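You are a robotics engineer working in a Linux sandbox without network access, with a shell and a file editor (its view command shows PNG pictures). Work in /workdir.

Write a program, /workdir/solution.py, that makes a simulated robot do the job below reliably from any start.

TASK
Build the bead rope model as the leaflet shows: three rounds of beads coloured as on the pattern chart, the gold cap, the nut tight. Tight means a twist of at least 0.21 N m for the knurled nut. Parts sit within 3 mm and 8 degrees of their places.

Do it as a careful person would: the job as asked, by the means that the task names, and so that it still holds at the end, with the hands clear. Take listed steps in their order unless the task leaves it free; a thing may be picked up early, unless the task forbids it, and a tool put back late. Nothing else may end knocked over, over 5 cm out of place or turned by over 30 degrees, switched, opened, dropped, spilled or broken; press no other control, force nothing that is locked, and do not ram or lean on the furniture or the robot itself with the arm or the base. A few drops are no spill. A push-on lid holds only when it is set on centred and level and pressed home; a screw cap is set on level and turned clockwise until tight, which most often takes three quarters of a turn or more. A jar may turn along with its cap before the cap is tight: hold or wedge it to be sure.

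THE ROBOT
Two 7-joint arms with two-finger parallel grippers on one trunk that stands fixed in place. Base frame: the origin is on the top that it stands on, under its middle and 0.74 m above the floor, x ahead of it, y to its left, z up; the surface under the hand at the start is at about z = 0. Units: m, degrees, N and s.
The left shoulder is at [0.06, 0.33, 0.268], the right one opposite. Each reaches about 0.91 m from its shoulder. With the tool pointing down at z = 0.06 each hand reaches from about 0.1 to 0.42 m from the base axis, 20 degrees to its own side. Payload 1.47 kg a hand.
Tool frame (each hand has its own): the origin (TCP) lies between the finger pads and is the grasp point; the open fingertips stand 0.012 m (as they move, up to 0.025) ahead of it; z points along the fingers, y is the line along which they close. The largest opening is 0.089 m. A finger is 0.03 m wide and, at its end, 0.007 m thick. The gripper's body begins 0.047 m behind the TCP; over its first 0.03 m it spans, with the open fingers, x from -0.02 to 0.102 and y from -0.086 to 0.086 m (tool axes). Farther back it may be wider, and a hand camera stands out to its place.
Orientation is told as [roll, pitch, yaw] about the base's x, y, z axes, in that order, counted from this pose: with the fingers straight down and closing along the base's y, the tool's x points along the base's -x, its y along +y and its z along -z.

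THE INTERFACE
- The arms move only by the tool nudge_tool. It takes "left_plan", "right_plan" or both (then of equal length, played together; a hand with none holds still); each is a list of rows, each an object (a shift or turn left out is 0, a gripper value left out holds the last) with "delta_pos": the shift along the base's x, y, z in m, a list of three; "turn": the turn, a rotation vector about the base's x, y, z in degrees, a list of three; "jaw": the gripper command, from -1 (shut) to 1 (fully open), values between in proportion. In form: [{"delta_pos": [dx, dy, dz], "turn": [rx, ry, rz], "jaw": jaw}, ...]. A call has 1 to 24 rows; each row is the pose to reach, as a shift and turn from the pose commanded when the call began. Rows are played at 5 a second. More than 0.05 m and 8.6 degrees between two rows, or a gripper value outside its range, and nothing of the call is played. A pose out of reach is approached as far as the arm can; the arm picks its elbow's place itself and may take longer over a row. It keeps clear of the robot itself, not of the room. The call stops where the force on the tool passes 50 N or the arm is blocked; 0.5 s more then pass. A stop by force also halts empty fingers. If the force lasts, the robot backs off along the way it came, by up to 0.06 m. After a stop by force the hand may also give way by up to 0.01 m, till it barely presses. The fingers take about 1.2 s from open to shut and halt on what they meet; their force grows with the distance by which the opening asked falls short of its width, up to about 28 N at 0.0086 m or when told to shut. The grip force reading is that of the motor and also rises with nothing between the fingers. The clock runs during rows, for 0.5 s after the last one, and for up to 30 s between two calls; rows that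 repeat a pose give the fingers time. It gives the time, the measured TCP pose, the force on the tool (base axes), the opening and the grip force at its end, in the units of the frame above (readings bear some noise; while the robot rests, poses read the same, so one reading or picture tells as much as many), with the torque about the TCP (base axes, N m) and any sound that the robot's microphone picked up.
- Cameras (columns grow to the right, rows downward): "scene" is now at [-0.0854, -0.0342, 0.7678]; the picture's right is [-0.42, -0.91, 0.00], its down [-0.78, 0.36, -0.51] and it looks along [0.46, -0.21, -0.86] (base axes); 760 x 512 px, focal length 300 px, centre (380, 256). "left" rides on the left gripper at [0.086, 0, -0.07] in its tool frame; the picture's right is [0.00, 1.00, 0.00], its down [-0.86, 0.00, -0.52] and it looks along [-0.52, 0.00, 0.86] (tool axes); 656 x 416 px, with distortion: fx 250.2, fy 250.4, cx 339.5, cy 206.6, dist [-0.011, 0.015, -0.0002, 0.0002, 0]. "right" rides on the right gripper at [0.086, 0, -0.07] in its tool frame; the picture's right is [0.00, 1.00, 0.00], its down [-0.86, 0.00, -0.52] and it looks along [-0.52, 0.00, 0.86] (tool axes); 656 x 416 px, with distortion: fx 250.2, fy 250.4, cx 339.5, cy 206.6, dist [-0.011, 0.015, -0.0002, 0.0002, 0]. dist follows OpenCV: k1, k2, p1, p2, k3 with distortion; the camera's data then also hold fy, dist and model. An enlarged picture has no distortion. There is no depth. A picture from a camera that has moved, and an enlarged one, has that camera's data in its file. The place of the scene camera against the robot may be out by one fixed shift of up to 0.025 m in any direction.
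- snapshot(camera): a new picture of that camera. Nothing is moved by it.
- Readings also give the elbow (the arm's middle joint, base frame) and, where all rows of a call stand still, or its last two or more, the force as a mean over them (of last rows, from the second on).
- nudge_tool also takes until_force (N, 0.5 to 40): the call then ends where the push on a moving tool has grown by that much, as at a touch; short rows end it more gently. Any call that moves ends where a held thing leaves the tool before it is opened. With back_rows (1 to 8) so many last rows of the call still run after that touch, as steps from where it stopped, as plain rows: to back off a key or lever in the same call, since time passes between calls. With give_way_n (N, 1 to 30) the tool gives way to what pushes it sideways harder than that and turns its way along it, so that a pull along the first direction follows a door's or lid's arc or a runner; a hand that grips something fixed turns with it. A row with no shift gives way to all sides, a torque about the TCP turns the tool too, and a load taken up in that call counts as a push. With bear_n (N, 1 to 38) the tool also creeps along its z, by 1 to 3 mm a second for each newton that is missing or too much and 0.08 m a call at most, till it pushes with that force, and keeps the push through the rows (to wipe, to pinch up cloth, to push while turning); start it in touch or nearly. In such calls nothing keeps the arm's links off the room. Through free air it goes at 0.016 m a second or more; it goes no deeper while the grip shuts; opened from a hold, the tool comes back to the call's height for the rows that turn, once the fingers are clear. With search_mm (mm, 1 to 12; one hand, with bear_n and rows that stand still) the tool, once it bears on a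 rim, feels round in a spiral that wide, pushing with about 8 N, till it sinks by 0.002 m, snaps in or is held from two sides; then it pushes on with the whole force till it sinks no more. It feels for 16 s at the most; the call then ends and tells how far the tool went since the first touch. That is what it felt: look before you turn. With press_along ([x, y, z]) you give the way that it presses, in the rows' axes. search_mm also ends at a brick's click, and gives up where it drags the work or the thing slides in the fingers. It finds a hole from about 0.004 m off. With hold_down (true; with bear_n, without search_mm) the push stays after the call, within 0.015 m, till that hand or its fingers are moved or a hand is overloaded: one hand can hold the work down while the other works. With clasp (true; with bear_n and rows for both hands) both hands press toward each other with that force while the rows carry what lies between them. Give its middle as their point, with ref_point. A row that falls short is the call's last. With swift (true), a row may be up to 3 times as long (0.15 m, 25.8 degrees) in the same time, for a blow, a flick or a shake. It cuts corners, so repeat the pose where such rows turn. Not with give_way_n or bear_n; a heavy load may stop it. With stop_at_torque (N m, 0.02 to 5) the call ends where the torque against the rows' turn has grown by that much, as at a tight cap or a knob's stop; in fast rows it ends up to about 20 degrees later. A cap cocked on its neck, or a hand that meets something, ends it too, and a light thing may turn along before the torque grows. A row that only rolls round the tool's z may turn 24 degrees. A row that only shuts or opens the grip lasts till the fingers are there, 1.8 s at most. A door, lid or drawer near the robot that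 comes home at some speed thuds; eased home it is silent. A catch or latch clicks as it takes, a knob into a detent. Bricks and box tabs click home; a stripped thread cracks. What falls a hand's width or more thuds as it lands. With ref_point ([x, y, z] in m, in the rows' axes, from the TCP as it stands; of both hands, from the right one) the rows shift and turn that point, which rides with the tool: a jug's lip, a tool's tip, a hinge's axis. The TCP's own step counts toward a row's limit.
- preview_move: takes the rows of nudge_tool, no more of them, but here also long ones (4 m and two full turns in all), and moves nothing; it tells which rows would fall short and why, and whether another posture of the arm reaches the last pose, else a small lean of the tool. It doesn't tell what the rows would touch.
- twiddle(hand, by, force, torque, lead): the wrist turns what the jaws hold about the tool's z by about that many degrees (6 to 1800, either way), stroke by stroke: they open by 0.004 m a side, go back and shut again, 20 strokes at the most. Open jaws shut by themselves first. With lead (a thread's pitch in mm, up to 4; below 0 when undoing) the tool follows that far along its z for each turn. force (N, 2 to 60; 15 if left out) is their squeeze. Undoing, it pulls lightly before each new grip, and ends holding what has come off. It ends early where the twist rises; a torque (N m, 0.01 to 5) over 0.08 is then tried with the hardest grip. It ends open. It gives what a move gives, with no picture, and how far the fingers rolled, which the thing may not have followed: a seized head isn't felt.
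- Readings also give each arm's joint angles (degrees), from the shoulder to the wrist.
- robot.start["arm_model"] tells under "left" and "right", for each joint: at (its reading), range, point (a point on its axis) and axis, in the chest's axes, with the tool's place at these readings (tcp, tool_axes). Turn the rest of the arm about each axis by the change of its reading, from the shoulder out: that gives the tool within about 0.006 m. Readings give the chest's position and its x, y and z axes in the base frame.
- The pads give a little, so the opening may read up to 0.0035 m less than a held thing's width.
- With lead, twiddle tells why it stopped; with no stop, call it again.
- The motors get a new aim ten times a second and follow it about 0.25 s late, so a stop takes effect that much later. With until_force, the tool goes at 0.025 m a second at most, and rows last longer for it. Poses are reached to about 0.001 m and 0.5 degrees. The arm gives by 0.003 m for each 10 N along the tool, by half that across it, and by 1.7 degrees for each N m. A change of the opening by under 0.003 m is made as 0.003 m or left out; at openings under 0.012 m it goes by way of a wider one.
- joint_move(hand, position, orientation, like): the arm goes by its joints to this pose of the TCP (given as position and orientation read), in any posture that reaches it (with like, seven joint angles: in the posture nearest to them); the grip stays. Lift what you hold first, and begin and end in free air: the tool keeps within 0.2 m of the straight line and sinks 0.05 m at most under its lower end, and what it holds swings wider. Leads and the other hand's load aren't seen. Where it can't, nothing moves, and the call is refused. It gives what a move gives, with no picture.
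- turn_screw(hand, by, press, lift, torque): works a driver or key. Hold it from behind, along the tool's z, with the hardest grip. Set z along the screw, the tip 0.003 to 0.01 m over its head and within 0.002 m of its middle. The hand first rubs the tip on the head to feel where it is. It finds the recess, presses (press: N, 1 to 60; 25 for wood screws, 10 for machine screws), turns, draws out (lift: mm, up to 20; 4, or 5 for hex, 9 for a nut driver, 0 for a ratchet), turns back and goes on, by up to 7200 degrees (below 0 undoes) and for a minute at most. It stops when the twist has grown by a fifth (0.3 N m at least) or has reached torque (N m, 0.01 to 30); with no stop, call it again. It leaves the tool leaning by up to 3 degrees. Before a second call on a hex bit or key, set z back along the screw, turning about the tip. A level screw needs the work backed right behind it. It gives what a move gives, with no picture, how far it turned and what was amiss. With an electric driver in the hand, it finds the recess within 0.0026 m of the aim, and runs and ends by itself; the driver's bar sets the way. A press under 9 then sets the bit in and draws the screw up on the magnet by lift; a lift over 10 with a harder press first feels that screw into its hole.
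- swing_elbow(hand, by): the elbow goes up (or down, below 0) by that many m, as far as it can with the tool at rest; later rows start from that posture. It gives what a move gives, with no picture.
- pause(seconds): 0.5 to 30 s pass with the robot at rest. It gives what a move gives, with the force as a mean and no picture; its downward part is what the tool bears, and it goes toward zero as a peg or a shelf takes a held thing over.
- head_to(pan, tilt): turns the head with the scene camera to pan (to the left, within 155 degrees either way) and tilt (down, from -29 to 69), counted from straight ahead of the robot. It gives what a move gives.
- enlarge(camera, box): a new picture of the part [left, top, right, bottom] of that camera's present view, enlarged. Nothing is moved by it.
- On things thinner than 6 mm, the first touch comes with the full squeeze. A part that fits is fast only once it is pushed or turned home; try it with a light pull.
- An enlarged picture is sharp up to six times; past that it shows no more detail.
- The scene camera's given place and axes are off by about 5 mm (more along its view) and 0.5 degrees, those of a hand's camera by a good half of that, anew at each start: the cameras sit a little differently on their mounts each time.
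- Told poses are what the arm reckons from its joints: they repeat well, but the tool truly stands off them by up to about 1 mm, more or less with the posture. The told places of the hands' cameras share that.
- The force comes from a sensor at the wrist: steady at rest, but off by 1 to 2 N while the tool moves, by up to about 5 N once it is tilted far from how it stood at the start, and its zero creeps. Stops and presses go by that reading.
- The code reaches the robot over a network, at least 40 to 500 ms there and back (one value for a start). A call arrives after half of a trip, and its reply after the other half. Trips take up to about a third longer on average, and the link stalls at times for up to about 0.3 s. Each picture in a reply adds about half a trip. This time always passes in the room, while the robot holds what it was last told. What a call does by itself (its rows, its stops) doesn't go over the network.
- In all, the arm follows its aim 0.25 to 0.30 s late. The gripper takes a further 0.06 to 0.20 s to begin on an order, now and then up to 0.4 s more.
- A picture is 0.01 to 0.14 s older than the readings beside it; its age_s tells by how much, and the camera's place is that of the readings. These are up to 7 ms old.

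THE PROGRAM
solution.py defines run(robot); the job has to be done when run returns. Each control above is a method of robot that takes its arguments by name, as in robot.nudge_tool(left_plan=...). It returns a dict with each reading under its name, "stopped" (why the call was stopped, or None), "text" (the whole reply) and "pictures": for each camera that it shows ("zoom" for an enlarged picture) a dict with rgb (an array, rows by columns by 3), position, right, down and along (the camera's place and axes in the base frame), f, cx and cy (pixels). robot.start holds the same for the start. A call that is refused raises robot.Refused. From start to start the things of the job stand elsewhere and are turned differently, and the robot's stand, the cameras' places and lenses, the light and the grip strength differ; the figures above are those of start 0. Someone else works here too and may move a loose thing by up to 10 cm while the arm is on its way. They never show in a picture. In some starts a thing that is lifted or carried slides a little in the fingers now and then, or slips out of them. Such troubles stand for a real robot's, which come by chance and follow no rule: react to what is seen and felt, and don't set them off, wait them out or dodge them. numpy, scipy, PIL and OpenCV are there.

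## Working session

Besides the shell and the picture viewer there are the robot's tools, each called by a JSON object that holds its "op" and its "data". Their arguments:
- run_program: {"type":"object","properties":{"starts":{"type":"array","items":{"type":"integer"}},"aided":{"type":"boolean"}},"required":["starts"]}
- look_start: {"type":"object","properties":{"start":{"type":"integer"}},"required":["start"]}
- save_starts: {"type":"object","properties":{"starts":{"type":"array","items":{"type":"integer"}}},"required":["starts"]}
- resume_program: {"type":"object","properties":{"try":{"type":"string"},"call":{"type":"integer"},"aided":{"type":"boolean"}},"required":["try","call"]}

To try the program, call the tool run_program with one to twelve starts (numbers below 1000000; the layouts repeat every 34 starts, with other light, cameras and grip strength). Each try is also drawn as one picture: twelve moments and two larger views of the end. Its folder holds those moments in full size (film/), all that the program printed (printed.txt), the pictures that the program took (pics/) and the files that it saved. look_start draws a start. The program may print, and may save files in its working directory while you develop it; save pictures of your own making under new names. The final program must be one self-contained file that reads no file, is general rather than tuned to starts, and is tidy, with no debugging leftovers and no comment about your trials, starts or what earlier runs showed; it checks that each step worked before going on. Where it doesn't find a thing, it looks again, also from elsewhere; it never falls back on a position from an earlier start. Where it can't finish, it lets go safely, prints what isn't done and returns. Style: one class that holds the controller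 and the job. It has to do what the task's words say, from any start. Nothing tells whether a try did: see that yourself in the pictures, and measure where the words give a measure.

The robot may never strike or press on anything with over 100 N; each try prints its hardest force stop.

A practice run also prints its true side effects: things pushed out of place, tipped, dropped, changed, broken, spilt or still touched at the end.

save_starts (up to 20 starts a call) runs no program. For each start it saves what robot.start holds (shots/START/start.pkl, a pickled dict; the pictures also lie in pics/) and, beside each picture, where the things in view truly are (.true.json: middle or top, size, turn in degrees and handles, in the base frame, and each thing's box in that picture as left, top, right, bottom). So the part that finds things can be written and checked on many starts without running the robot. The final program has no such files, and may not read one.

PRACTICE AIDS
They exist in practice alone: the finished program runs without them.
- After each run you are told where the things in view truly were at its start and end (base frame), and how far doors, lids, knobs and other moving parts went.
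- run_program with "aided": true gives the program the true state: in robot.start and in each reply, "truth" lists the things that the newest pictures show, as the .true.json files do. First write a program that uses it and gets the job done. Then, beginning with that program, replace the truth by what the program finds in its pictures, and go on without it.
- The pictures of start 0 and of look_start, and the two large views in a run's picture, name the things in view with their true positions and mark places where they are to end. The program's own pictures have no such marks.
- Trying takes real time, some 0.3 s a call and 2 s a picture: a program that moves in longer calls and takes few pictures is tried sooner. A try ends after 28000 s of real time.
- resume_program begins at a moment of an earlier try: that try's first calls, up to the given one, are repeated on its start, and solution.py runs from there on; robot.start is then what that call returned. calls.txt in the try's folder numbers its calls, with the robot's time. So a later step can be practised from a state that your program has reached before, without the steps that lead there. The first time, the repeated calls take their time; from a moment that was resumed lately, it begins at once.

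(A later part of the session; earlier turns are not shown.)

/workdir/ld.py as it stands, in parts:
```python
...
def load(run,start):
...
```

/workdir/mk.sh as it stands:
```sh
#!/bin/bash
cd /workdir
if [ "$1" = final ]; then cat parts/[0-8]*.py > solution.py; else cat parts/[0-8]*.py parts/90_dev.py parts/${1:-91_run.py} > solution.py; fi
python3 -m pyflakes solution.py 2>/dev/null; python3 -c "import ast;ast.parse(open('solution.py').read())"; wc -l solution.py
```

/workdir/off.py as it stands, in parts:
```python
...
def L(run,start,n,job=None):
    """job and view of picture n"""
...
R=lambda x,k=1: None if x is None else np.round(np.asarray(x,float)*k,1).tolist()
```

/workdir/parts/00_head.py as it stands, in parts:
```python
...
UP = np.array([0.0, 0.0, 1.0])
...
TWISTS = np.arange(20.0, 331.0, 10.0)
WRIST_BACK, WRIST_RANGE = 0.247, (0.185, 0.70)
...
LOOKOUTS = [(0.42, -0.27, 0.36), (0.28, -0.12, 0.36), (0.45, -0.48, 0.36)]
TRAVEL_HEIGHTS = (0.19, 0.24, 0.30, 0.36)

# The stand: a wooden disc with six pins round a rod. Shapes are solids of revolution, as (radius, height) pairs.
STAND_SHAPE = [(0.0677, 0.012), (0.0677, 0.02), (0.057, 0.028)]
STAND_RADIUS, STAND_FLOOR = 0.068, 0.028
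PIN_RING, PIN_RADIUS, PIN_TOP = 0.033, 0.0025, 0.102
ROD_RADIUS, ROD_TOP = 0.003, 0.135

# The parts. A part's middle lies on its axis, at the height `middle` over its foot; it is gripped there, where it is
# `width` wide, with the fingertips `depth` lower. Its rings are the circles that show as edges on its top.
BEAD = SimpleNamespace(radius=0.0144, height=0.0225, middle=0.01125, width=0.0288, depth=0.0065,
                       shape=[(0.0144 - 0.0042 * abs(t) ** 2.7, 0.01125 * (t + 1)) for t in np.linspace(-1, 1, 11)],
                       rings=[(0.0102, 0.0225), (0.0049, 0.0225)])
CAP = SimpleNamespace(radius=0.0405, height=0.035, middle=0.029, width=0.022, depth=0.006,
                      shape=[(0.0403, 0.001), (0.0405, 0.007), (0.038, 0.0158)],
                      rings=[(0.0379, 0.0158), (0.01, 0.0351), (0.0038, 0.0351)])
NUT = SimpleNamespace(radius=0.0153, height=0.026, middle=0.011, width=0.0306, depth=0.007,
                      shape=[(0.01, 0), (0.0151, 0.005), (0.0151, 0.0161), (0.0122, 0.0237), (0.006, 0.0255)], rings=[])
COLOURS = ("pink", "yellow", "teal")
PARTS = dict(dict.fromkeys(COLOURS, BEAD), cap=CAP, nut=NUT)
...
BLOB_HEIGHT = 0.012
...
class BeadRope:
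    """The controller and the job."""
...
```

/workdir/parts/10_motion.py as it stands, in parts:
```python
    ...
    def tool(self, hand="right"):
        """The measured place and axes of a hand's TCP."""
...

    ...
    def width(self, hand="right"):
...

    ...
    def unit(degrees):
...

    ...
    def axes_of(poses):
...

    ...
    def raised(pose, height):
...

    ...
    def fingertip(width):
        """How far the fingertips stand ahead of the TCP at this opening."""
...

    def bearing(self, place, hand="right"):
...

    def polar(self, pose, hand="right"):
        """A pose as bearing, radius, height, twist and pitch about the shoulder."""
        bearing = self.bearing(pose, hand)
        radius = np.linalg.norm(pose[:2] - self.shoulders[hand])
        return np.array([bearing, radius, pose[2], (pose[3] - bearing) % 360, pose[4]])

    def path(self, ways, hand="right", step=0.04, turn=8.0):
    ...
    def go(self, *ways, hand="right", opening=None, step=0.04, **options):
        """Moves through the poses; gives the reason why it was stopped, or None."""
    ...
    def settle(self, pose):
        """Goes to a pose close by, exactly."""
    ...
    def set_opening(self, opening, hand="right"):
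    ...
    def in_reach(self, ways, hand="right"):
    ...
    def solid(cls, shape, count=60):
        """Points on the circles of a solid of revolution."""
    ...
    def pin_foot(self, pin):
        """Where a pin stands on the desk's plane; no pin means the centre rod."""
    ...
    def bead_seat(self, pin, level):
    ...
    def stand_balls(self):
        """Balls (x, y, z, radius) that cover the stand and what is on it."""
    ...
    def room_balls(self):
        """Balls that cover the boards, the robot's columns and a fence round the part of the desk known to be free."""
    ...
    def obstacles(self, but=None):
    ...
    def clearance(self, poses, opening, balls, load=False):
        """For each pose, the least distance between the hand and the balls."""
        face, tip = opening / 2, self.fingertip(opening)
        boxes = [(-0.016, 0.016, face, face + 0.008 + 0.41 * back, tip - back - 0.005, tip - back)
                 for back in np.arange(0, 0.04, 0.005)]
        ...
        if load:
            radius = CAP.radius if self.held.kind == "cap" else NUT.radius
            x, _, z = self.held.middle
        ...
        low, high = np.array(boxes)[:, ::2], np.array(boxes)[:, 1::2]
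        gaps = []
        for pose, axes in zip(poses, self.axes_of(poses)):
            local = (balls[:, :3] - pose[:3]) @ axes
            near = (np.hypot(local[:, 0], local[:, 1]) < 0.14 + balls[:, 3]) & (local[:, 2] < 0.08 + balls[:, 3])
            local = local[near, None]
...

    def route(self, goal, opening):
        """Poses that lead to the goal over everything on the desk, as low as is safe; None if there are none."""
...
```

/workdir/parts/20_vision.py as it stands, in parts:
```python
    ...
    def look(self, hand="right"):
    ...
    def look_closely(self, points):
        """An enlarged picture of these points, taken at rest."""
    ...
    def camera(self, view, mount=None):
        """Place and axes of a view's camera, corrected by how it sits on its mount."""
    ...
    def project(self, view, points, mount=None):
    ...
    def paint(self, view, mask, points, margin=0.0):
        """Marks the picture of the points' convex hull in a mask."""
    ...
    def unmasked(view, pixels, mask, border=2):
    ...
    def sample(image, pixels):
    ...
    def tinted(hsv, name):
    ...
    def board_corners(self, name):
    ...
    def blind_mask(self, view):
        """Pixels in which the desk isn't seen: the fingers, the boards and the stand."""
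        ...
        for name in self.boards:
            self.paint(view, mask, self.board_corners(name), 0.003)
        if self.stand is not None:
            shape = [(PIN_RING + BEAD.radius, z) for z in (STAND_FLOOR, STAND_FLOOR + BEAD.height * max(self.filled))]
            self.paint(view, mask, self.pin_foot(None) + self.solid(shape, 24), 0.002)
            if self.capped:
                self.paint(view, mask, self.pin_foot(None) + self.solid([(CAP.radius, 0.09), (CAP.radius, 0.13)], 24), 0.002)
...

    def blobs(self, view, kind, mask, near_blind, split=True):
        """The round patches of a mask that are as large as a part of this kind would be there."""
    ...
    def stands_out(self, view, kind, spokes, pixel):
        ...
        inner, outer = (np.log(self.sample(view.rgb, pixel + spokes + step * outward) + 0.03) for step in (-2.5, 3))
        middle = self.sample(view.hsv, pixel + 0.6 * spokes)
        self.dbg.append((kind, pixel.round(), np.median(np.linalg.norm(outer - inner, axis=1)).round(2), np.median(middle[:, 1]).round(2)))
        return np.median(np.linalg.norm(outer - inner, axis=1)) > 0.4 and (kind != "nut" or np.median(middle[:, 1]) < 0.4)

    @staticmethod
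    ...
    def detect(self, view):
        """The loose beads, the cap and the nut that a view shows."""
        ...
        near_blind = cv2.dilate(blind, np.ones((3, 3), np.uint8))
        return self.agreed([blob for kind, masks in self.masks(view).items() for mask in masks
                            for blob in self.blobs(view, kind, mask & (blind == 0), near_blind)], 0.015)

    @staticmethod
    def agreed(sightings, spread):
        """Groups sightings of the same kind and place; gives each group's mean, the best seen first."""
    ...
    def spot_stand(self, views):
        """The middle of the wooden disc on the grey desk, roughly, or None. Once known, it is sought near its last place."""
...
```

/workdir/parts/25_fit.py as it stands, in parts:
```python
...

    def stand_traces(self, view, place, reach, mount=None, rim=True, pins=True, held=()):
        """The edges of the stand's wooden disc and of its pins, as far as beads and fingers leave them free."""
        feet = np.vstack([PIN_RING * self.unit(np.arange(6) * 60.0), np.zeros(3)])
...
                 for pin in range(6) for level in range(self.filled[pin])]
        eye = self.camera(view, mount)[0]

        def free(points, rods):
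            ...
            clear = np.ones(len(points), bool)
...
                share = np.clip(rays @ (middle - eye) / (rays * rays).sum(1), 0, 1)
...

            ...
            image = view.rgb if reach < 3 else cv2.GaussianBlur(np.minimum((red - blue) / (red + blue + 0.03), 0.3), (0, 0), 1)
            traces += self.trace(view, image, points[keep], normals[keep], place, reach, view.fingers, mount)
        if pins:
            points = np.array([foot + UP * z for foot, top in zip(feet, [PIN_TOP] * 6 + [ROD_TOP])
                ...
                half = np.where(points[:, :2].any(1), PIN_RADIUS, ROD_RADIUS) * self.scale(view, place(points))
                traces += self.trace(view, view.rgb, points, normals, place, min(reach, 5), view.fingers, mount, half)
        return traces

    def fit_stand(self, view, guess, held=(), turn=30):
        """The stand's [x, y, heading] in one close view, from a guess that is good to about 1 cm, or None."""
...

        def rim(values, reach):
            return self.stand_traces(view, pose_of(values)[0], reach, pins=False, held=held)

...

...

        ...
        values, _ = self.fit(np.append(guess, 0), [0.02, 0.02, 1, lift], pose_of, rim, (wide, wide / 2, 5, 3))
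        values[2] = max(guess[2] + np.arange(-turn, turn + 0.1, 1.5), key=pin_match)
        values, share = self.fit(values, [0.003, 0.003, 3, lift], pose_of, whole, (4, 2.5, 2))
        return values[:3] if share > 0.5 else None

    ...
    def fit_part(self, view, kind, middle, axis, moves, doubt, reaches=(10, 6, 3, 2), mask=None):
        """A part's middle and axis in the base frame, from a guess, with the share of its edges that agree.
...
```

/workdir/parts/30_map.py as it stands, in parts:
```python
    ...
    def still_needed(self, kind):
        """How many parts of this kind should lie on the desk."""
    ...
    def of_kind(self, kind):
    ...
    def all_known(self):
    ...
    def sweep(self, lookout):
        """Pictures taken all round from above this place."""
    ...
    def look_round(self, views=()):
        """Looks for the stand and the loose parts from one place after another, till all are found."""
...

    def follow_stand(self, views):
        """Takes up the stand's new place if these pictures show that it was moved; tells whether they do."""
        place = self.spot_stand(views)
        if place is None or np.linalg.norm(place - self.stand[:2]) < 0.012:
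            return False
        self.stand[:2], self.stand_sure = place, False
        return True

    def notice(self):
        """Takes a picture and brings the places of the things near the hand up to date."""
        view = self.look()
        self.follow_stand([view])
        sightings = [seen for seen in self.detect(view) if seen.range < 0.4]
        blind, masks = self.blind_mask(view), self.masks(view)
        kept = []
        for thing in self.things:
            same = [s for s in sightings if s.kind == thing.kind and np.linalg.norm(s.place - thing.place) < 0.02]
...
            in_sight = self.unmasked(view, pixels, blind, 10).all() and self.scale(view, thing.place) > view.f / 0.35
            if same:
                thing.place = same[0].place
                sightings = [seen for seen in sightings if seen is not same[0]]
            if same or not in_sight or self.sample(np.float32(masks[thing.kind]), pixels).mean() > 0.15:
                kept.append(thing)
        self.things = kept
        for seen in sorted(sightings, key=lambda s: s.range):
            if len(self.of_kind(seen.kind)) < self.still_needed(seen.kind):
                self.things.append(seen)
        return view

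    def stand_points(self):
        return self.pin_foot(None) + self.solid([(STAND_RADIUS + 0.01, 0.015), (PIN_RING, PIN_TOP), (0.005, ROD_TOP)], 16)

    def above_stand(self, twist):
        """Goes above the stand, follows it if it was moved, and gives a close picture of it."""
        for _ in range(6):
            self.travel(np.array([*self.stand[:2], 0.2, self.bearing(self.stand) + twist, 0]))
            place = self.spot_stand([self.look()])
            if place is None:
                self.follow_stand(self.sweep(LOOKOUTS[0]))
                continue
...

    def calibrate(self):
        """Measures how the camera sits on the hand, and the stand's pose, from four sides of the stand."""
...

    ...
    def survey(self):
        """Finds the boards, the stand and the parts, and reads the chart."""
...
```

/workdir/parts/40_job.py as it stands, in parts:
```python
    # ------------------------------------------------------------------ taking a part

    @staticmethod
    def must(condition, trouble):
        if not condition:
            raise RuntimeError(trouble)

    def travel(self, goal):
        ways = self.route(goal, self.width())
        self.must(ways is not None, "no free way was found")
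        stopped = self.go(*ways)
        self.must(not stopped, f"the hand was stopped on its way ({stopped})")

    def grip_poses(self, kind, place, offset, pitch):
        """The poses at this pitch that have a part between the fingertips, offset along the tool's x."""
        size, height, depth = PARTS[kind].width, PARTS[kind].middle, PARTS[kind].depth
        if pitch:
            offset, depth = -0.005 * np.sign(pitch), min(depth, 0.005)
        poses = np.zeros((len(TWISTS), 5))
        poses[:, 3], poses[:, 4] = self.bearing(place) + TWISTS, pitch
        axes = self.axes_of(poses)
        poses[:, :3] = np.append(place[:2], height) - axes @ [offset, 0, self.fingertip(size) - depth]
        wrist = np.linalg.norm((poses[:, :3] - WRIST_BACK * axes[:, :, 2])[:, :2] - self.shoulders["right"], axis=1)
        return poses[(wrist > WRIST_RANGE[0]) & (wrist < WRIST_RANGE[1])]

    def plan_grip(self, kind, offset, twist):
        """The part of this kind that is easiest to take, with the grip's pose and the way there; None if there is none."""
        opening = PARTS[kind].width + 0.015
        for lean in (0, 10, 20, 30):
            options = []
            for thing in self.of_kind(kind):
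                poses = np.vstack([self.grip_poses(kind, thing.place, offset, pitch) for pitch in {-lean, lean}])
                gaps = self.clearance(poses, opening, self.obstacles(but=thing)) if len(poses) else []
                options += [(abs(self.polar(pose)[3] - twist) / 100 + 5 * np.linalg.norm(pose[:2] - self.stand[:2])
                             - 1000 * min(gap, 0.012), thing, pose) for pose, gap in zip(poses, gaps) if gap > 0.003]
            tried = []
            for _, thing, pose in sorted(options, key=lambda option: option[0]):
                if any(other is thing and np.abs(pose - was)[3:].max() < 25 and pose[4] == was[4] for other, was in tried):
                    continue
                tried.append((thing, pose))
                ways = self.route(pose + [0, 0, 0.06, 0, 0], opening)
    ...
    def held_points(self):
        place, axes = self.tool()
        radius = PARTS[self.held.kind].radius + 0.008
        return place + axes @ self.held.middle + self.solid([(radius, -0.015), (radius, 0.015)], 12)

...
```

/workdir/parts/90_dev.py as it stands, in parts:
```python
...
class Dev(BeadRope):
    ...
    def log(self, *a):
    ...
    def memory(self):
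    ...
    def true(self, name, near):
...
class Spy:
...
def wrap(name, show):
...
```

```bash
cd /workdir && python3 - <<'E'
s=open('parts/20_vision.py').read()
s=s.replace('''        middle = self.sample(view.hsv, pixel + 0.6 * spokes)
        self.dbg.append((kind, pixel.round(), np.median(np.linalg.norm(outer - inner, axis=1)).round(2), np.median(middle[:, 1]).round(2)))
        return np.median(np.linalg.norm(outer - inner, axis=1)) > 0.4 and (kind != "nut" or np.median(middle[:, 1]) < 0.4)
''','''        sharpness = np.median(np.linalg.norm(outer - inner, axis=1))
        if kind != "nut":
            return sharpness > 0.3
        return sharpness > 0.5 and np.median(self.sample(view.hsv, pixel + 0.6 * spokes)[:, 1]) < 0.25
''')
s=s.replace('''        return self.agreed([blob for kind, masks in self.masks(view).items() for mask in masks
                            for blob in self.blobs(view, kind, mask & (blind == 0), near_blind)], 0.015)
''','''        found = self.agreed([blob for kind, masks in self.masks(view).items() for mask in masks
                             for blob in self.blobs(view, kind, mask & (blind == 0), near_blind)], 0.015)
        taken = [(self.shoulders["right"], 0.08), (np.zeros(2), 0.06)] + [(s.place[:2], 0.024) for s in found if s.kind != "nut"]
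        if self.stand is not None:
            taken.append((self.stand[:2], STAND_RADIUS))
        return [seen for seen in found
                if seen.kind != "nut" or all(np.linalg.norm(seen.place[:2] - place) > gap for place, gap in taken)]
''')
s=s.replace('''            self.paint(view, mask, self.board_corners(name), 0.003)
        if self.stand is not None:
            shape''','''            self.paint(view, mask, self.board_corners(name), 0.003)
        if self.held is not None:
            self.paint(view, mask, self.held_points(view.tool, 0.003))
        if self.stand is not None:
            shape''')
open('parts/20_vision.py','w').write(s)

s=open('parts/25_fit.py').read()
s=s.replace("rim=True, pins=True, held=()):","rim=True, pins=True):")
s=s.replace('''        balls = [place(feet[pin] + UP * (STAND_FLOOR + (level + 0.5) * BEAD.height))
                 for pin in range(6) for level in range(self.filled[pin])]
        eye = self.camera(view, mount)[0]
''','''        balls = [(place(feet[pin] + UP * (STAND_FLOOR + (level + 0.5) * BEAD.height)), BEAD.radius + 0.001)
                 for pin in range(6) for level in range(self.filled[pin])]
        eye, mask = self.camera(view, mount)[0], view.fingers.copy()
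        if self.held is not None:
            self.paint(view, mask, self.held_points(view.tool, 0.002))
        if self.capped:
            self.paint(view, mask, place(self.solid(CAP.shape + CAP.rings, 24) + CAP_SEAT * UP), 0.003)
''')
s=s.replace("for middle, radius in [(ball, BEAD.radius + 0.001) for ball in balls] + list(held):","for middle, radius in balls:")
s=s.replace("place, reach, view.fingers, mount)\n        if pins","place, reach, mask, mount)\n        if pins")
s=s.replace("min(reach, 5), view.fingers, mount, half)","min(reach, 5), mask, mount, half)")
s=s.replace("def fit_stand(self, view, guess, held=(), turn=30):","def fit_stand(self, view, guess, turn=30):").replace(", held=held)",")")
s=s.replace('''        values[2] = max(guess[2] + np.arange(-turn, turn + 0.1, 1.5), key=pin_match)
''','''        values[2] = max(guess[2] + np.array(sorted(np.arange(-turn, turn + 0.1, 1.5), key=abs)), key=pin_match)
''')
s+='''
    def fit_held(self, view):
        """The held part's middle and axis in the tool frame, or None if the view doesn't show it."""
        place, axes = view.tool
        kind, middle, axis = self.held.kind, self.held.middle, self.held.axis
        moves, doubt = np.vstack([axes.T, axes.T[:2]]), [0.003, 0.001, 0.003, 2, 10]
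        guesses = [(middle, axis)]
        for _ in range(2):
            best = max((self.fit_part(view, kind, place + axes @ m, axes @ a, moves, doubt) for m, a in guesses),
                       key=lambda fit: fit.share)
            if best.share > 0.75:
                break
            guesses = [(middle + [x, 0, z], Rotation.from_euler("y", tilt, degrees=True).apply(axis))
                       for x in (-0.004, 0, 0.004) for z in np.arange(-0.008, 0.0081, 0.002) for tilt in (-15, 0, 15)]
        if best.share < 0.5:
            return None
        return SimpleNamespace(kind=kind, middle=(best.middle - place) @ axes, axis=best.axis @ axes, share=best.share)

    def fit_resting(self, view, thing):
        """A part on the desk, upright or else on its side: its middle and axis, or None if the view doesn't show it."""
        def best(height, axes, doubt):
            return max((self.fit_part(view, thing.kind, np.append(thing.place[:2], height) + shift, axis, moves, doubt)
                        for axis in axes for shift in self.solid([(0.002, 0)], 4)), key=lambda fit: fit.share)

        part, moves = PARTS[thing.kind], np.eye(3)[[0, 1, 2, 0, 2]]
        fit = best(part.middle, [UP], [0.003, 0.003, 0.0001, 0.1, 0.1])
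        if fit.share < 0.7 and thing.kind != "cap":
            lying = best(part.radius, self.unit(np.arange(0, 360, 20.0)), [0.003, 0.003, 0.0001, 0.1, 10])
            fit = lying if lying.share > fit.share + 0.1 else fit
        return fit if fit.share > 0.45 else None
'''
open('parts/25_fit.py','w').write(s)

s=open('parts/00_head.py').read()
s=s.replace("ROD_RADIUS, ROD_TOP = 0.003, 0.135\n","ROD_RADIUS, ROD_TOP = 0.003, 0.135\nCAP_SEAT = 0.09\n")
open('parts/00_head.py','w').write(s)

s=open('parts/30_map.py').read()
a=s.index("    def follow_stand"); b=s.index("    def calibrate")
s=s[:a]+'''    def follow_stand(self, views):
        """Takes up the stand's new place if these pictures show that it was moved."""
        place = self.spot_stand(views)
        if place is not None and np.linalg.norm(place - self.stand[:2]) > 0.02:
            self.stand[:2], self.stand_sure = place, False

    def notice(self):
        """Takes a picture and brings the places of the things near the hand up to date."""
        def near(thing, reach):
            return np.linalg.norm(thing.place[:2] - view.tool[0][:2]) < reach

        def gone(thing):
            pixels = self.project(view, thing.place + self.solid([(0.7 * PARTS[thing.kind].radius, 0)], 12))
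            return (near(thing, 0.12) and self.unmasked(view, pixels, blind, 10).all()
                    and self.sample(np.float32(masks[thing.kind][-1]), pixels).mean() < 0.3)

        view = self.look()
        self.follow_stand([view])
        sightings = [seen for seen in self.detect(view) if near(seen, 0.2)]
        blind, masks, kept = self.blind_mask(view), self.masks(view), []
        self.paint(view, blind, self.stand_points())
        for thing in self.things:
            same = [seen for seen in sightings if seen.kind == thing.kind and np.linalg.norm(seen.place - thing.place) < 0.02]
            if same:
                thing.place = same[0].place
                sightings = [seen for seen in sightings if seen is not same[0]]
            if same or not gone(thing):
                kept.append(thing)
        self.things = kept
        for seen in sightings:
            if seen.kind in COLOURS or len(self.of_kind(seen.kind)) < self.still_needed(seen.kind):
                self.things.append(seen)

    def forget(self, thing):
        self.things = [other for other in self.things if other is not thing]

    def stand_points(self):
        return self.pin_foot(None) + self.solid([(STAND_RADIUS + 0.01, 0.015), (PIN_RING, PIN_TOP), (0.005, ROD_TOP)], 16)

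    def above_stand(self, twist):
        """Goes above the stand, follows it if it was moved, and gives a close picture of it."""
        for _ in range(6):
            self.travel(np.array([*self.stand[:2], 0.2, self.bearing(self.stand) + twist, 0]))
            place = self.spot_stand([self.look()])
            if place is None:
                self.follow_stand(self.sweep(LOOKOUTS[0]))
                continue
            shift, self.stand[:2] = np.linalg.norm(place - self.stand[:2]), place
            if shift < 0.015:
                return self.look_closely(self.stand_points())
        raise RuntimeError("the stand wasn't found")

    def colour_match(self, view, pin, level):
        """The share of a bead's place on the stand that shows the colour which the chart asks for."""
        pixels = self.project(view, self.bead_seat(pin, level) + self.solid([(0.0078, BEAD.height / 2)], 16))
        return self.tinted(self.sample(view.hsv, pixels), self.plan[level][pin]).mean()

    def measure_stand(self):
        """Finds the stand anew, from two sides that agree; the beads on it tell which pin is which."""
        def match(heading):
            self.stand = np.append(pose[:2], heading)
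            return sum(self.colour_match(view, pin, count - 1) for pin, count in enumerate(self.filled) if count)

        heading, last, twist = self.stand[2], None, self.polar(self.pose())[3]
        for twist in sorted(np.arange(45, 330, 55), key=lambda other: abs(other - twist)):
            view = self.above_stand(twist)
            pose = self.fit_stand(view, np.append(self.stand[:2], heading))
            if pose is None:
                continue
            pose[2] = max(pose[2] + np.arange(-180, 180, 60), key=lambda other: match(other) - abs(other - heading) / 600)
            self.stand = pose
            if last is not None and (np.abs(pose - last) < [0.002, 0.002, 4 if min(self.filled) < 3 else 360]).all():
                self.stand_sure = True
                self.things = [thing for thing in self.things if np.linalg.norm(thing.place[:2] - pose[:2]) > STAND_RADIUS]
                return
            last = pose.copy()
        raise RuntimeError("the stand couldn't be measured")

'''+s[b:]
open('parts/30_map.py','w').write(s)

open('parts/40_job.py','w').write('''
    # ------------------------------------------------------------------ taking a part

    @staticmethod
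    def must(condition, trouble):
        if not condition:
            raise RuntimeError(trouble)

    def has_lost(self):
        return self.held is not None and self.width() < PARTS[self.held.kind].width - 0.009

    def move(self, *ways, **options):
        """A move that has to end where it was sent, with whatever the hand holds."""
        stopped = self.go(*ways, **options)
        self.must(not self.has_lost(), "a part slipped out of the fingers")
        self.must(not stopped, f"the hand was stopped on its way: {stopped}")

    def travel(self, goal):
        ways = self.route(goal, self.width())
        self.must(ways is not None, "no free way was found")
        self.move(*ways)

    def grip_poses(self, thing, offset, pitch):
        """The poses at this pitch that have a part between the fingertips, offset along the tool's x."""
        part, yaws = PARTS[thing.kind], self.bearing(thing.place) + TWISTS
        height, depth = part.middle, part.depth
        if thing.axis[2] < 0.5:
            yaws = np.degrees(np.arctan2(thing.axis[1], thing.axis[0])) + np.array([0, 180] if thing.kind in COLOURS else [180])
            height, pitch = part.radius, pitch / 2 - 15
        if pitch:
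            offset, depth = -0.005 * np.sign(pitch), min(depth, 0.005)
        poses = np.zeros((len(yaws), 5))
        poses[:, 3], poses[:, 4] = yaws, pitch
        axes = self.axes_of(poses)
        poses[:, :3] = np.append(thing.place[:2], height) - axes @ [offset, 0, self.fingertip(part.width) - depth]
        return self.workable(poses)

    def plan_grip(self, things, offset, twist):
        """The one of these things that is easiest to take, with the grip's pose and the way there; None if there is none."""
        for lean in (0, 10, 20, 30):
            options = []
            for thing in things:
                poses = np.vstack([self.grip_poses(thing, offset, pitch) for pitch in {-lean, lean}])
                gaps = self.clearance(poses, PARTS[thing.kind].width + SPARE_OPENING, self.obstacles(but=thing))
                options += [(abs(self.polar(pose)[3] - twist) / 100 + 5 * np.linalg.norm(pose[:2] - self.stand[:2])
                             - 1000 * min(gap, 0.012), thing, pose) for pose, gap in zip(poses, gaps) if gap > 0.003]
            tried = []
            for _, thing, pose in sorted(options, key=lambda option: option[0]):
                if any(other is thing and abs(pose[3] - was[3]) < 25 and pose[4] == was[4] for other, was in tried):
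                    continue
                tried.append((thing, pose))
                ways = self.route(pose + HOVER, PARTS[thing.kind].width + SPARE_OPENING)
                if ways is not None and self.in_reach(ways + [pose]):
                    return thing, pose, ways
        return None

    def take(self, kind, offset, twist):
        """Tries once to pick up a part of this kind; a part that isn't as expected is only noted."""
        part = PARTS[kind]
        opening = part.width + SPARE_OPENING
        plan = self.plan_grip(self.of_kind(kind), offset, twist)
        self.must(plan is not None, f"no {kind} part was found within reach")
        thing, pose, ways = plan
        planned, axis = thing.place, thing.axis
        for leg in (ways[:-1], ways[-1:]):
            self.move(*leg, opening=opening)
            self.notice()
            if (not any(other is thing for other in self.things) or np.linalg.norm(thing.place - planned) > 0.008
                    or self.clearance([pose], opening, self.obstacles(but=thing))[0] < 0):
                return
        fit = self.fit_resting(self.look_closely(thing.place + self.solid([(part.radius + 0.015, 0)], 12)), thing)
        if fit is None:
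            self.forget(thing)
            return
        thing.place, thing.axis = np.append(fit.middle[:2], BLOB_HEIGHT), fit.axis
        if (fit.axis @ axis if kind == "nut" else abs(fit.axis @ axis)) < 0.98:
            return
        pose = pose + np.append(thing.place - planned, [0, 0])
        self.move(pose + HOVER / 2)
        self.go(pose, step=0.004, until_force=6)
        if self.pose()[2] < pose[2] + 0.003:
            self.set_opening(part.width - 0.012)
        if abs(self.width() - part.width) > 0.004:
            self.set_opening(opening)
            self.move(pose + HOVER)
            return
        place, axes = self.tool()
        axis = fit.axis @ axes
        self.held = SimpleNamespace(kind=kind, middle=(fit.middle - place) @ axes * [1, 0, 1],
                                    axis=axis * (np.sign(axis[0]) if abs(fit.axis[2]) < 0.5 else 1))
        self.forget(thing)
        self.move(pose + HOVER)

    # ------------------------------------------------------------------ a part in the hand

    def held_points(self, tool, margin):
        """Points round the held part, in the base frame."""
        part, (place, axes) = PARTS[self.held.kind], tool
        turn = Rotation.align_vectors([self.held.axis], [UP])[0]
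        points = self.solid(part.shape + part.rings, 16) - part.middle * UP
        points *= 1 + margin / np.linalg.norm(points, axis=1, keepdims=True)
        return place + (self.held.middle + turn.apply(points)) @ axes.T

    @staticmethod
    def upright_pitch(held):
        return np.degrees(np.arctan2(held.axis[0], -held.axis[2]))

    def held_pose(self, held, foot, yaw, pitch=None):
        """The pose at this yaw that has the held part upright with its foot at this place."""
        pose = np.array([0, 0, 0, yaw, self.upright_pitch(held) if pitch is None else pitch])
        pose[:3] = foot + PARTS[held.kind].middle * UP - self.axes_of(pose) @ held.middle
        return pose

    def held_foot(self):
        place, axes = self.tool()
        return place + axes @ (self.held.middle - PARTS[self.held.kind].middle * self.held.axis)

    def let_go(self, spare):
        self.set_opening(self.width() + spare)
        self.held = None

    def plan_rest(self):
        """A pose that stands the held part on a free spot of the desk, with the way there."""
        part, balls, pitch = PARTS[self.held.kind], self.obstacles(), self.upright_pitch(self.held)
        spots = self.pin_foot(None) + self.solid([(radius, 0) for radius in np.arange(0.13, 0.3, 0.02)], 40)
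        sides = ConvexHull(self.visited + [self.stand[:2]]).equations
        spots = spots[(spots[:, :2] @ sides[:, :2].T + sides[:, 2]).max(1) < 0.02]
        room = (np.linalg.norm(spots[:, None] + BLOB_HEIGHT * UP - balls[:, :3], axis=2) - balls[:, 3]).min(1) - part.radius
        spots = spots[np.argsort(np.abs(self.polar_radius(spots) - 0.45) / 10 - np.minimum(room, 0.05))[:12]]
        for less in (0, 10, 20, 28):
            tilt = np.sign(pitch) * max(abs(pitch) - less, 0)
            if not -32 < tilt < 65:
                continue
            poses = self.workable(np.array([self.held_pose(self.held, spot, self.bearing(spot) + twist, tilt)
                                            for spot in spots for twist in TWISTS[1::3]]))
            gaps = self.clearance(poses, part.width + SPARE_OPENING, balls, load=True)
            costs = np.abs([self.polar(pose)[3] - 180 for pose in poses]) / 1e5 - gaps
            for k in np.argsort(costs)[:8]:
                ways = self.route(poses[k] + HOVER, self.width())
                if gaps[k] > 0.005 and ways is not None and self.in_reach(ways + [poses[k]]):
                    return poses[k], ways
        raise RuntimeError("no free spot was found to put a part down")

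    def put_down(self):
        """Stands the held part on the desk, to be gripped anew."""
        pose, ways = self.plan_rest()
        self.move(*ways)
        self.move(pose + HOVER / 2)
        self.go(pose - 0.1 * HOVER, step=0.003, until_force=3)
        place, axes = self.tool()
        place = np.append((place + axes @ self.held.middle)[:2], BLOB_HEIGHT)
        self.things.append(SimpleNamespace(kind=self.held.kind, place=place, axis=UP))
        self.let_go(SPARE_OPENING)
        self.move(self.pose() + HOVER)

    # ------------------------------------------------------------------ putting a part on the stand

    def plan_seat(self, held, pin):
        """The yaw at which a bead can be lowered farthest along its pin, and the height of its foot then."""
        balls, foot = np.vstack([self.stand_balls(), self.room_balls()]), self.pin_foot(pin)
        heights = np.arange(PIN_TOP + 0.005, max(STAND_FLOOR + self.filled[pin] * BEAD.height, PIN_TOP - 0.03), -0.001)
        outward = self.stand[2] + 60.0 * pin + 180
        options = []
        for aside in np.concatenate([np.arange(-30, 31, 5.0), np.arange(150, 211, 5.0)]):
            poses = self.workable(self.held_pose(held, foot, outward + aside) + heights[:, None] * [0, 0, 1, 0, 0])
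            if len(poses):
                gaps = self.clearance(poses, BEAD.width + 0.004, balls)
                lowest = heights[max(np.cumprod(gaps > 0.001).sum() - 1, 0)]
                options.append((max(lowest, PIN_TOP - 0.015) + 1e-5 * abs(aside) + 1e-4 * abs((aside + 90) % 180 - 90),
                                outward + aside, lowest))
        self.must(options, "a pin is out of reach")
        return min(options)[1:]

    def line_up(self, pin, yaw):
        """Brings the held part just over a pin, by eye; tells whether that worked."""
        top = ROD_TOP if pin is None else PIN_TOP
        self.travel(self.held_pose(self.held, self.pin_foot(pin) + (ROD_TOP + 0.025) * UP, yaw))
        for _ in range(5):
            view = self.look_closely(np.vstack([self.stand_points(), self.held_points(self.tool(), 0.008)]))
            self.must(not self.has_lost(), "a part slipped out of the fingers")
            held = self.fit_held(view)
            self.held = held or self.held
            stand = self.fit_stand(view, self.stand, turn=3)
            self.stand_sure = stand is not None
            if stand is None:
                return False
            self.stand = stand
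            if held is None or abs(self.upright_pitch(held)) > 13 or abs(held.axis[1]) > 0.1:
                self.put_down()
                return False
            pose = self.held_pose(held, self.pin_foot(pin) + (top + 0.005) * UP, yaw)
            close = (np.abs(pose - self.pose())[:3] < [0.003, 0.003, 0.006]).all()
            if pose[2] < self.pose()[2] - 0.01:
                self.move(self.raised(pose, self.pose()[2]))
                self.move(pose, step=0.005, until_force=6)
            self.settle(pose)
            if close:
                return True
        return False

    def lower(self, pin, yaw, height, force):
        """Lowers the held part along a pin till its foot is at this height or it is stopped; gives the height reached."""
        self.go(self.held_pose(self.held, self.pin_foot(pin) + height * UP, yaw), step=0.003, until_force=force)
        return self.held_foot()[2]

    def is_seated(self, pin):
        """Looks whether the next bead of a pin sits in its place."""
        view, level = self.look_closely(self.stand_points()), self.filled[pin]
        stand = self.fit_stand(view, self.stand, turn=3)
        self.stand = self.stand if stand is None else stand
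        seat = self.bead_seat(pin, level)
        fit = self.fit_part(view, self.plan[level][pin], seat, UP, np.eye(3)[[0, 1, 2, 0, 1]], [0.001, 0.001, 0.001, 2, 2], (6, 3, 2))
        self.seat_fit = (fit.share, (fit.middle - seat) * 1e3, self.colour_match(view, pin, level))
        return fit.share > 0.45 and np.linalg.norm(fit.middle - seat) < 0.003 and self.colour_match(view, pin, level) > 0.4

    def thread_bead(self, pin):
        """Tries once to put the held bead on its pin."""
        yaw, _ = self.plan_seat(self.held, pin)
        if not self.line_up(pin, yaw):
            return
        goal = min(self.plan_seat(self.held, pin)[1], PIN_TOP - 0.006)
        entered = self.lower(pin, yaw, goal, 4) < PIN_TOP - 0.004
        if entered or self.has_lost():
            self.let_go(0.005)
        self.move(self.raised(self.pose(), 0.18), step=0.02)
        if self.held is None and self.is_seated(pin):
            self.filled[pin] += 1

    # ------------------------------------------------------------------ the job

    def fetch(self, kind, pin):
        offset, twist = 0.0, 180.0
        if pin is not None:
            depth = self.fingertip(BEAD.width) - BEAD.depth
            yaw, _ = self.plan_seat(SimpleNamespace(kind=kind, middle=np.array([-0.002, 0, depth]), axis=-UP), pin)
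            offset, twist = 0.005 * np.sign(self.unit(yaw) @ (self.pin_foot(pin) - self.pin_foot(None))), (yaw - self.bearing(self.stand)) % 360
        self.take(kind, offset, twist)
        if self.held is not None and abs(self.upright_pitch(self.held)) > 13:
            self.put_down()

    def recover(self):
        """Gets the hand clear after a mishap and looks at what lies under it."""
        if self.has_lost():
            self.let_go(0.03)
        self.go(self.raised(self.pose(), max(self.pose()[2], TRAVEL_HEIGHTS[0])), step=0.02)
        self.notice()

    def add(self, kind, pin, put_on, done):
        """Fetches a part and puts it on, trying again till it is seen to be done."""
        for _ in range(16):
            try:
                if not self.stand_sure:
                    self.measure_stand()
                if self.held is None:
                    if not self.all_known():
                        self.look_round()
                    self.fetch(kind, pin)
                if self.held is not None:
                    put_on()
            except (RuntimeError, self.robot.Refused) as trouble:
                print(f"Trying the {kind} part again: {trouble}")
                self.recover()
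            if done():
                return
        raise RuntimeError(f"a {kind} part couldn't be put on")

    def build(self):
        self.survey()
        for level in range(3):
            for pin in (0, 2, 4, 1, 3, 5):
                self.add(self.plan[level][pin], pin, lambda: self.thread_bead(pin), lambda: self.filled[pin] > level)


def run(robot):
    BeadRope(robot).build()
''')
s=open('parts/00_head.py').read()
s=s.replace("TRAVEL_HEIGHTS = (0.19, 0.24, 0.30, 0.36)\n","TRAVEL_HEIGHTS = (0.19, 0.24, 0.30, 0.36)\nHOVER = np.array([0, 0, 0.06, 0, 0])\nSPARE_OPENING = 0.015\n")
open('parts/00_head.py','w').write(s)
s=open('parts/10_motion.py').read()
s=s.replace('''    def polar(self, pose, hand="right"):''','''    def polar_radius(self, place, hand="right"):
        return np.linalg.norm(place[..., :2] - self.shoulders[hand], axis=-1)

    def polar(self, pose, hand="right"):''')
s=s.replace('''        radius = np.linalg.norm(pose[:2] - self.shoulders[hand])
        return np.array([bearing, radius, pose[2], (pose[3] - bearing) % 360, pose[4]])
''','''        return np.array([bearing, self.polar_radius(pose, hand), pose[2], (pose[3] - bearing) % 360, pose[4]])

    def workable(self, poses):
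        """Those of the poses that have the wrist within its range."""
        wrist = self.polar_radius(poses[:, :3] - WRIST_BACK * self.axes_of(poses)[:, :, 2])
        twist = (poses[:, 3] - self.bearing(poses)) % 360
        return poses[(wrist > WRIST_RANGE[0]) & (wrist < WRIST_RANGE[1]) & (twist > TWISTS[0] - 5) & (twist < TWISTS[-1] + 5)]
''')
s=s.replace('''        gaps = []
        for pose, axes in zip(poses, self.axes_of(poses)):
            local''','''        gaps = []
        for pose in poses:
            axes = self.axes_of(pose)
            local''')
s=s.replace("radius = CAP.radius if self.held.kind == \"cap\" else NUT.radius","radius = PARTS[self.held.kind].radius")
open('parts/10_motion.py','w').write(s)
E
cat > parts/91_run.py <<'E'
wrap('calibrate', lambda s, r: (R(s.mount['right'][:3], 1e3), R(np.degrees(s.mount['right'][3:])), s.stand))
wrap('survey', lambda s, r: ([''.join(c[0] for c in x) for x in s.plan], s.stand, s.boards, len(s.things)))
wrap('plan_grip', lambda s, r, *a: 'NONE' if r is None else (r[0].kind, R(r[0].place[:2], 1e3), R(s.polar(r[1])[3:]), [round(float(w[2]), 2) for w in r[2]], a[1]))
wrap('take', lambda s, r, *a: (s.width(), s.held and R(s.held.middle, 1e3)))
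wrap('fit_resting', lambda s, r, v, t: 'NONE' if r is None else (round(r.share, 2), R((r.middle - t.place)[:2], 1e3), R(r.axis)))
wrap('in_reach', lambda s, r, w: None if r else (R(s.polar(w[-1])[[0,3,4]]), R(s.polar(w[-1])[1],1e3)))
def fh(s, r, v):
    p, A = s.tool(); t = s.true(s.held.kind, p + A @ s.held.middle)
    out = ['NONE'] if r is None else [round(r.share, 2), R(r.middle, 1e3), R(np.degrees(r.axis[:2]))]
    if t and np.linalg.norm(t[0] - p) < 0.04: out += ['true', R((t[0] - p) @ A, 1e3), t[2]]
    return out
wrap('fit_held', fh)
wrap('fit_stand', lambda s, r, *a, **k: 'NONE' if r is None else R(r, [1e3, 1e3, 1]))
wrap('lower', lambda s, r, pin, yaw, h, f: (pin, R([h, r], 1e3), s.state['right_wrist_force']))
wrap('is_seated', lambda s, r, pin: (r, pin, s.filled[pin], s.seat_fit))
for name in ('look_round', 'measure_stand', 'put_down', 'recover'): wrap(name, lambda s, r, *a: (len(s.things), R(s.stand, [1e3, 1e3, 1])))
def run(robot):
    spy = Spy(robot); job = spy.job = Dev(spy)
    try:
        job.build()
    except Exception:
        traceback.print_exc(limit=-3, file=__import__('sys').stdout)
    pickle.dump(job.memory(), open('end.mem', 'wb')); job.log('END calls', spy.count, job.filled)
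E
./mk.sh; cat > t8.py <<'E'
from off import *
B=pickle.load(open('ba.pkl','rb'))
for s,ns in ((13,(30,38,46,54)),(8,(32,40,48,56)),(10,(38,))):
    for n in ns:
        jj,v0=L(10,s,n-3); h=jj.held
        j,v=L(10,s,n); j.mount['right']=B[s][:6]
        th=SimpleNamespace(kind=h.kind,place=np.append((v0.tool[0]+v0.tool[1]@h.middle)[:2],0.012))
        th.place=[d for d in j.detect(v) if d.kind==h.kind][0].place if [d for d in j.detect(v) if d.kind==h.kind] else th.place
        t=time.time(); f=j.fit_resting(v,th); print(s,n,h.kind,f and (f.share,R(f.middle-th.place,1e3),f.axis),time.time()-t)
j,v=L(10,13,26); j.held.middle=np.array([-0.002,0,0.018]); j.held.axis=-UP
for pin in range(6): t=time.time(); print(j.plan_seat(j.held,pin),j.stand[2]+60*pin,time.time()-t)
j.held.middle[2]=0.014
for pin in range(6): t=time.time(); print(j.plan_seat(j.held,pin),j.stand[2]+60*pin,time.time()-t)
j.in_reach=lambda w:True
t=time.time();print(j.plan_rest(),time.time()-t)
j.held.axis=np.array([0.96,0,-0.26]);t=time.time();print(j.plan_rest(),time.time()-t)
E
python3 t8.py
```

```text
1322 solution.py
13 30 yellow (0.8384615384615385, [0.0, 0.2, -0.7], array([0.    , 0.0001, 1.    ])) 0.05856657028198242
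13 38 teal (0.8, [0.1, 0.2, -0.7], array([-0.    , -0.0002,  1.    ])) 0.05868101119995117
13 46 nut (0.56, [-2.7, -0.5, -1.0], array([ 0., -0.,  1.])) 0.5571005344390869
13 54 cap (0.8294117647058824, [-5.4, 0.5, 17.0], array([ 0., -0.,  1.])) 0.07286739349365234
8 32 yellow (0.8307692307692308, [-0.1, -0.2, -0.7], array([ 0.    , -0.0009,  1.    ])) 0.05995774269104004
8 40 teal (0.8692307692307693, [0.1, 0.1, -0.7], array([-0.    , -0.0004,  1.    ])) 0.059821367263793945
8 48 nut (0.52, [-4.2, 0.3, -1.0], array([ 0., -0.,  1.])) 0.5640096664428711
8 56 cap (0.8588235294117647, [-3.8, -3.8, 17.0], array([-0.   , -0.001,  1.   ])) 0.0727701187133789
10 38 teal (0.8461538461538461, [0.5, 0.2, -0.7], array([ 0.    , -0.0002,  1.    ])) 0.0597383975982666
(np.float64(139.96077960649265), np.float64(0.08599999999999998)) -25.039220393507346 0.1120443344116211
(np.float64(199.96077960649265), np.float64(0.08599999999999998)) 34.96077960649265 0.08591008186340332
(np.float64(259.9607796064927), np.float64(0.08599999999999998)) 94.96077960649265 0.11495065689086914
(np.float64(319.9607796064927), np.float64(0.08599999999999998)) 154.96077960649265 0.11526799201965332
(np.float64(409.9607796064927), np.float64(0.08599999999999998)) 214.96077960649265 0.08140778541564941
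(np.float64(439.9607796064927), np.float64(0.08599999999999998)) 274.9607796064927 0.11573290824890137
(np.float64(134.96077960649265), np.float64(0.08699999999999998)) -25.039220393507346 0.11425948143005371
(np.float64(194.96077960649265), np.float64(0.08699999999999998)) 34.96077960649265 0.08761215209960938
(np.float64(254.96077960649268), np.float64(0.08699999999999998)) 94.96077960649265 0.1181948184967041
(np.float64(314.9607796064927), np.float64(0.08699999999999998)) 154.96077960649265 0.11521506309509277
(np.float64(414.9607796064927), np.float64(0.08699999999999998)) 214.96077960649265 0.08238482475280762
(np.float64(434.9607796064927), np.float64(0.08699999999999998)) 274.9607796064927 0.11543083190917969
(array([  0.4931,  -0.2291,   0.0253, 193.1153,   0.    ]), [array([   0.4918,   -0.2044,    0.19  , -163.9   ,   -0.1   ]), array([  0.4931,  -0.2291,   0.19  , 193.1153,   0.    ]), array([  0.4931,  -0.2291,   0.0852, 193.1153,   0.    ])]) 0.05107617378234863
(array([  0.4836,  -0.1934,   0.019 , 259.1888,  64.8459]), [array([   0.4918,   -0.2044,    0.19  , -163.9   ,   -0.1   ]), array([  0.4836,  -0.1934,   0.19  , 259.1888,  64.8459]), array([  0.4836,  -0.1934,   0.079 , 259.1888,  64.8459])]) 0.05095076560974121
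```

```bash
cd /workdir && python3 - <<'E'
s=open('parts/40_job.py').read()
a=s.index("    def plan_seat"); b=s.index("    def line_up")
s=s[:a]+'''    def deepest(self, held, pin, yaw):
        """How low the foot of a held bead can go along its pin at this yaw, with the fingers clear of the other pins."""
        heights = np.arange(PIN_TOP + 0.005, PIN_TOP - 0.0201, -0.001)
        poses = self.held_pose(held, self.pin_foot(pin), yaw) + heights[:, None] * [0, 0, 1, 0, 0]
        gaps = self.clearance(poses, BEAD.width + 0.004, np.vstack([self.stand_balls(), self.room_balls()]))
        return heights[max(np.cumprod(gaps > 0.001).sum() - 1, 0)]

    def plan_seat(self, held, pin):
        """The yaw at which a bead can be lowered farthest along its pin."""
        inward = self.stand[2] + 60.0 * pin + 180
        yaws = inward + np.concatenate([np.arange(-30, 31, 5.0), np.arange(150, 211, 5.0)])
        yaws = self.workable(np.array([self.held_pose(held, self.pin_foot(pin), yaw) for yaw in yaws]))[:, 3]
        self.must(len(yaws), "a pin is out of reach")
        return min(yaws, key=lambda yaw: max(self.deepest(held, pin, yaw), PIN_TOP - 0.015)
                   + 1e-5 * abs(yaw - inward) + 1e-4 * abs((yaw - inward + 90) % 180 - 90))

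'''+s[b:]
s=s.replace("yaw, _ = self.plan_seat(","yaw = self.plan_seat(").replace("min(self.plan_seat(self.held, pin)[1], PIN_TOP - 0.006)","min(self.deepest(self.held, pin, yaw), PIN_TOP - 0.006)")
s=s.replace("np.linalg.norm(thing.place - planned) > 0.008","np.linalg.norm(thing.place - planned) > 0.004 + 0.3 * part.radius")
open('parts/40_job.py','w').write(s)
s=open('parts/25_fit.py').read()
s=s.replace("for shift in self.solid([(0.002, 0)], 4))","for shift in self.solid([(0.14 * part.radius, 0)], 4))")
open('parts/25_fit.py','w').write(s)
E
./mk.sh
```

```text
1322 solution.py
```

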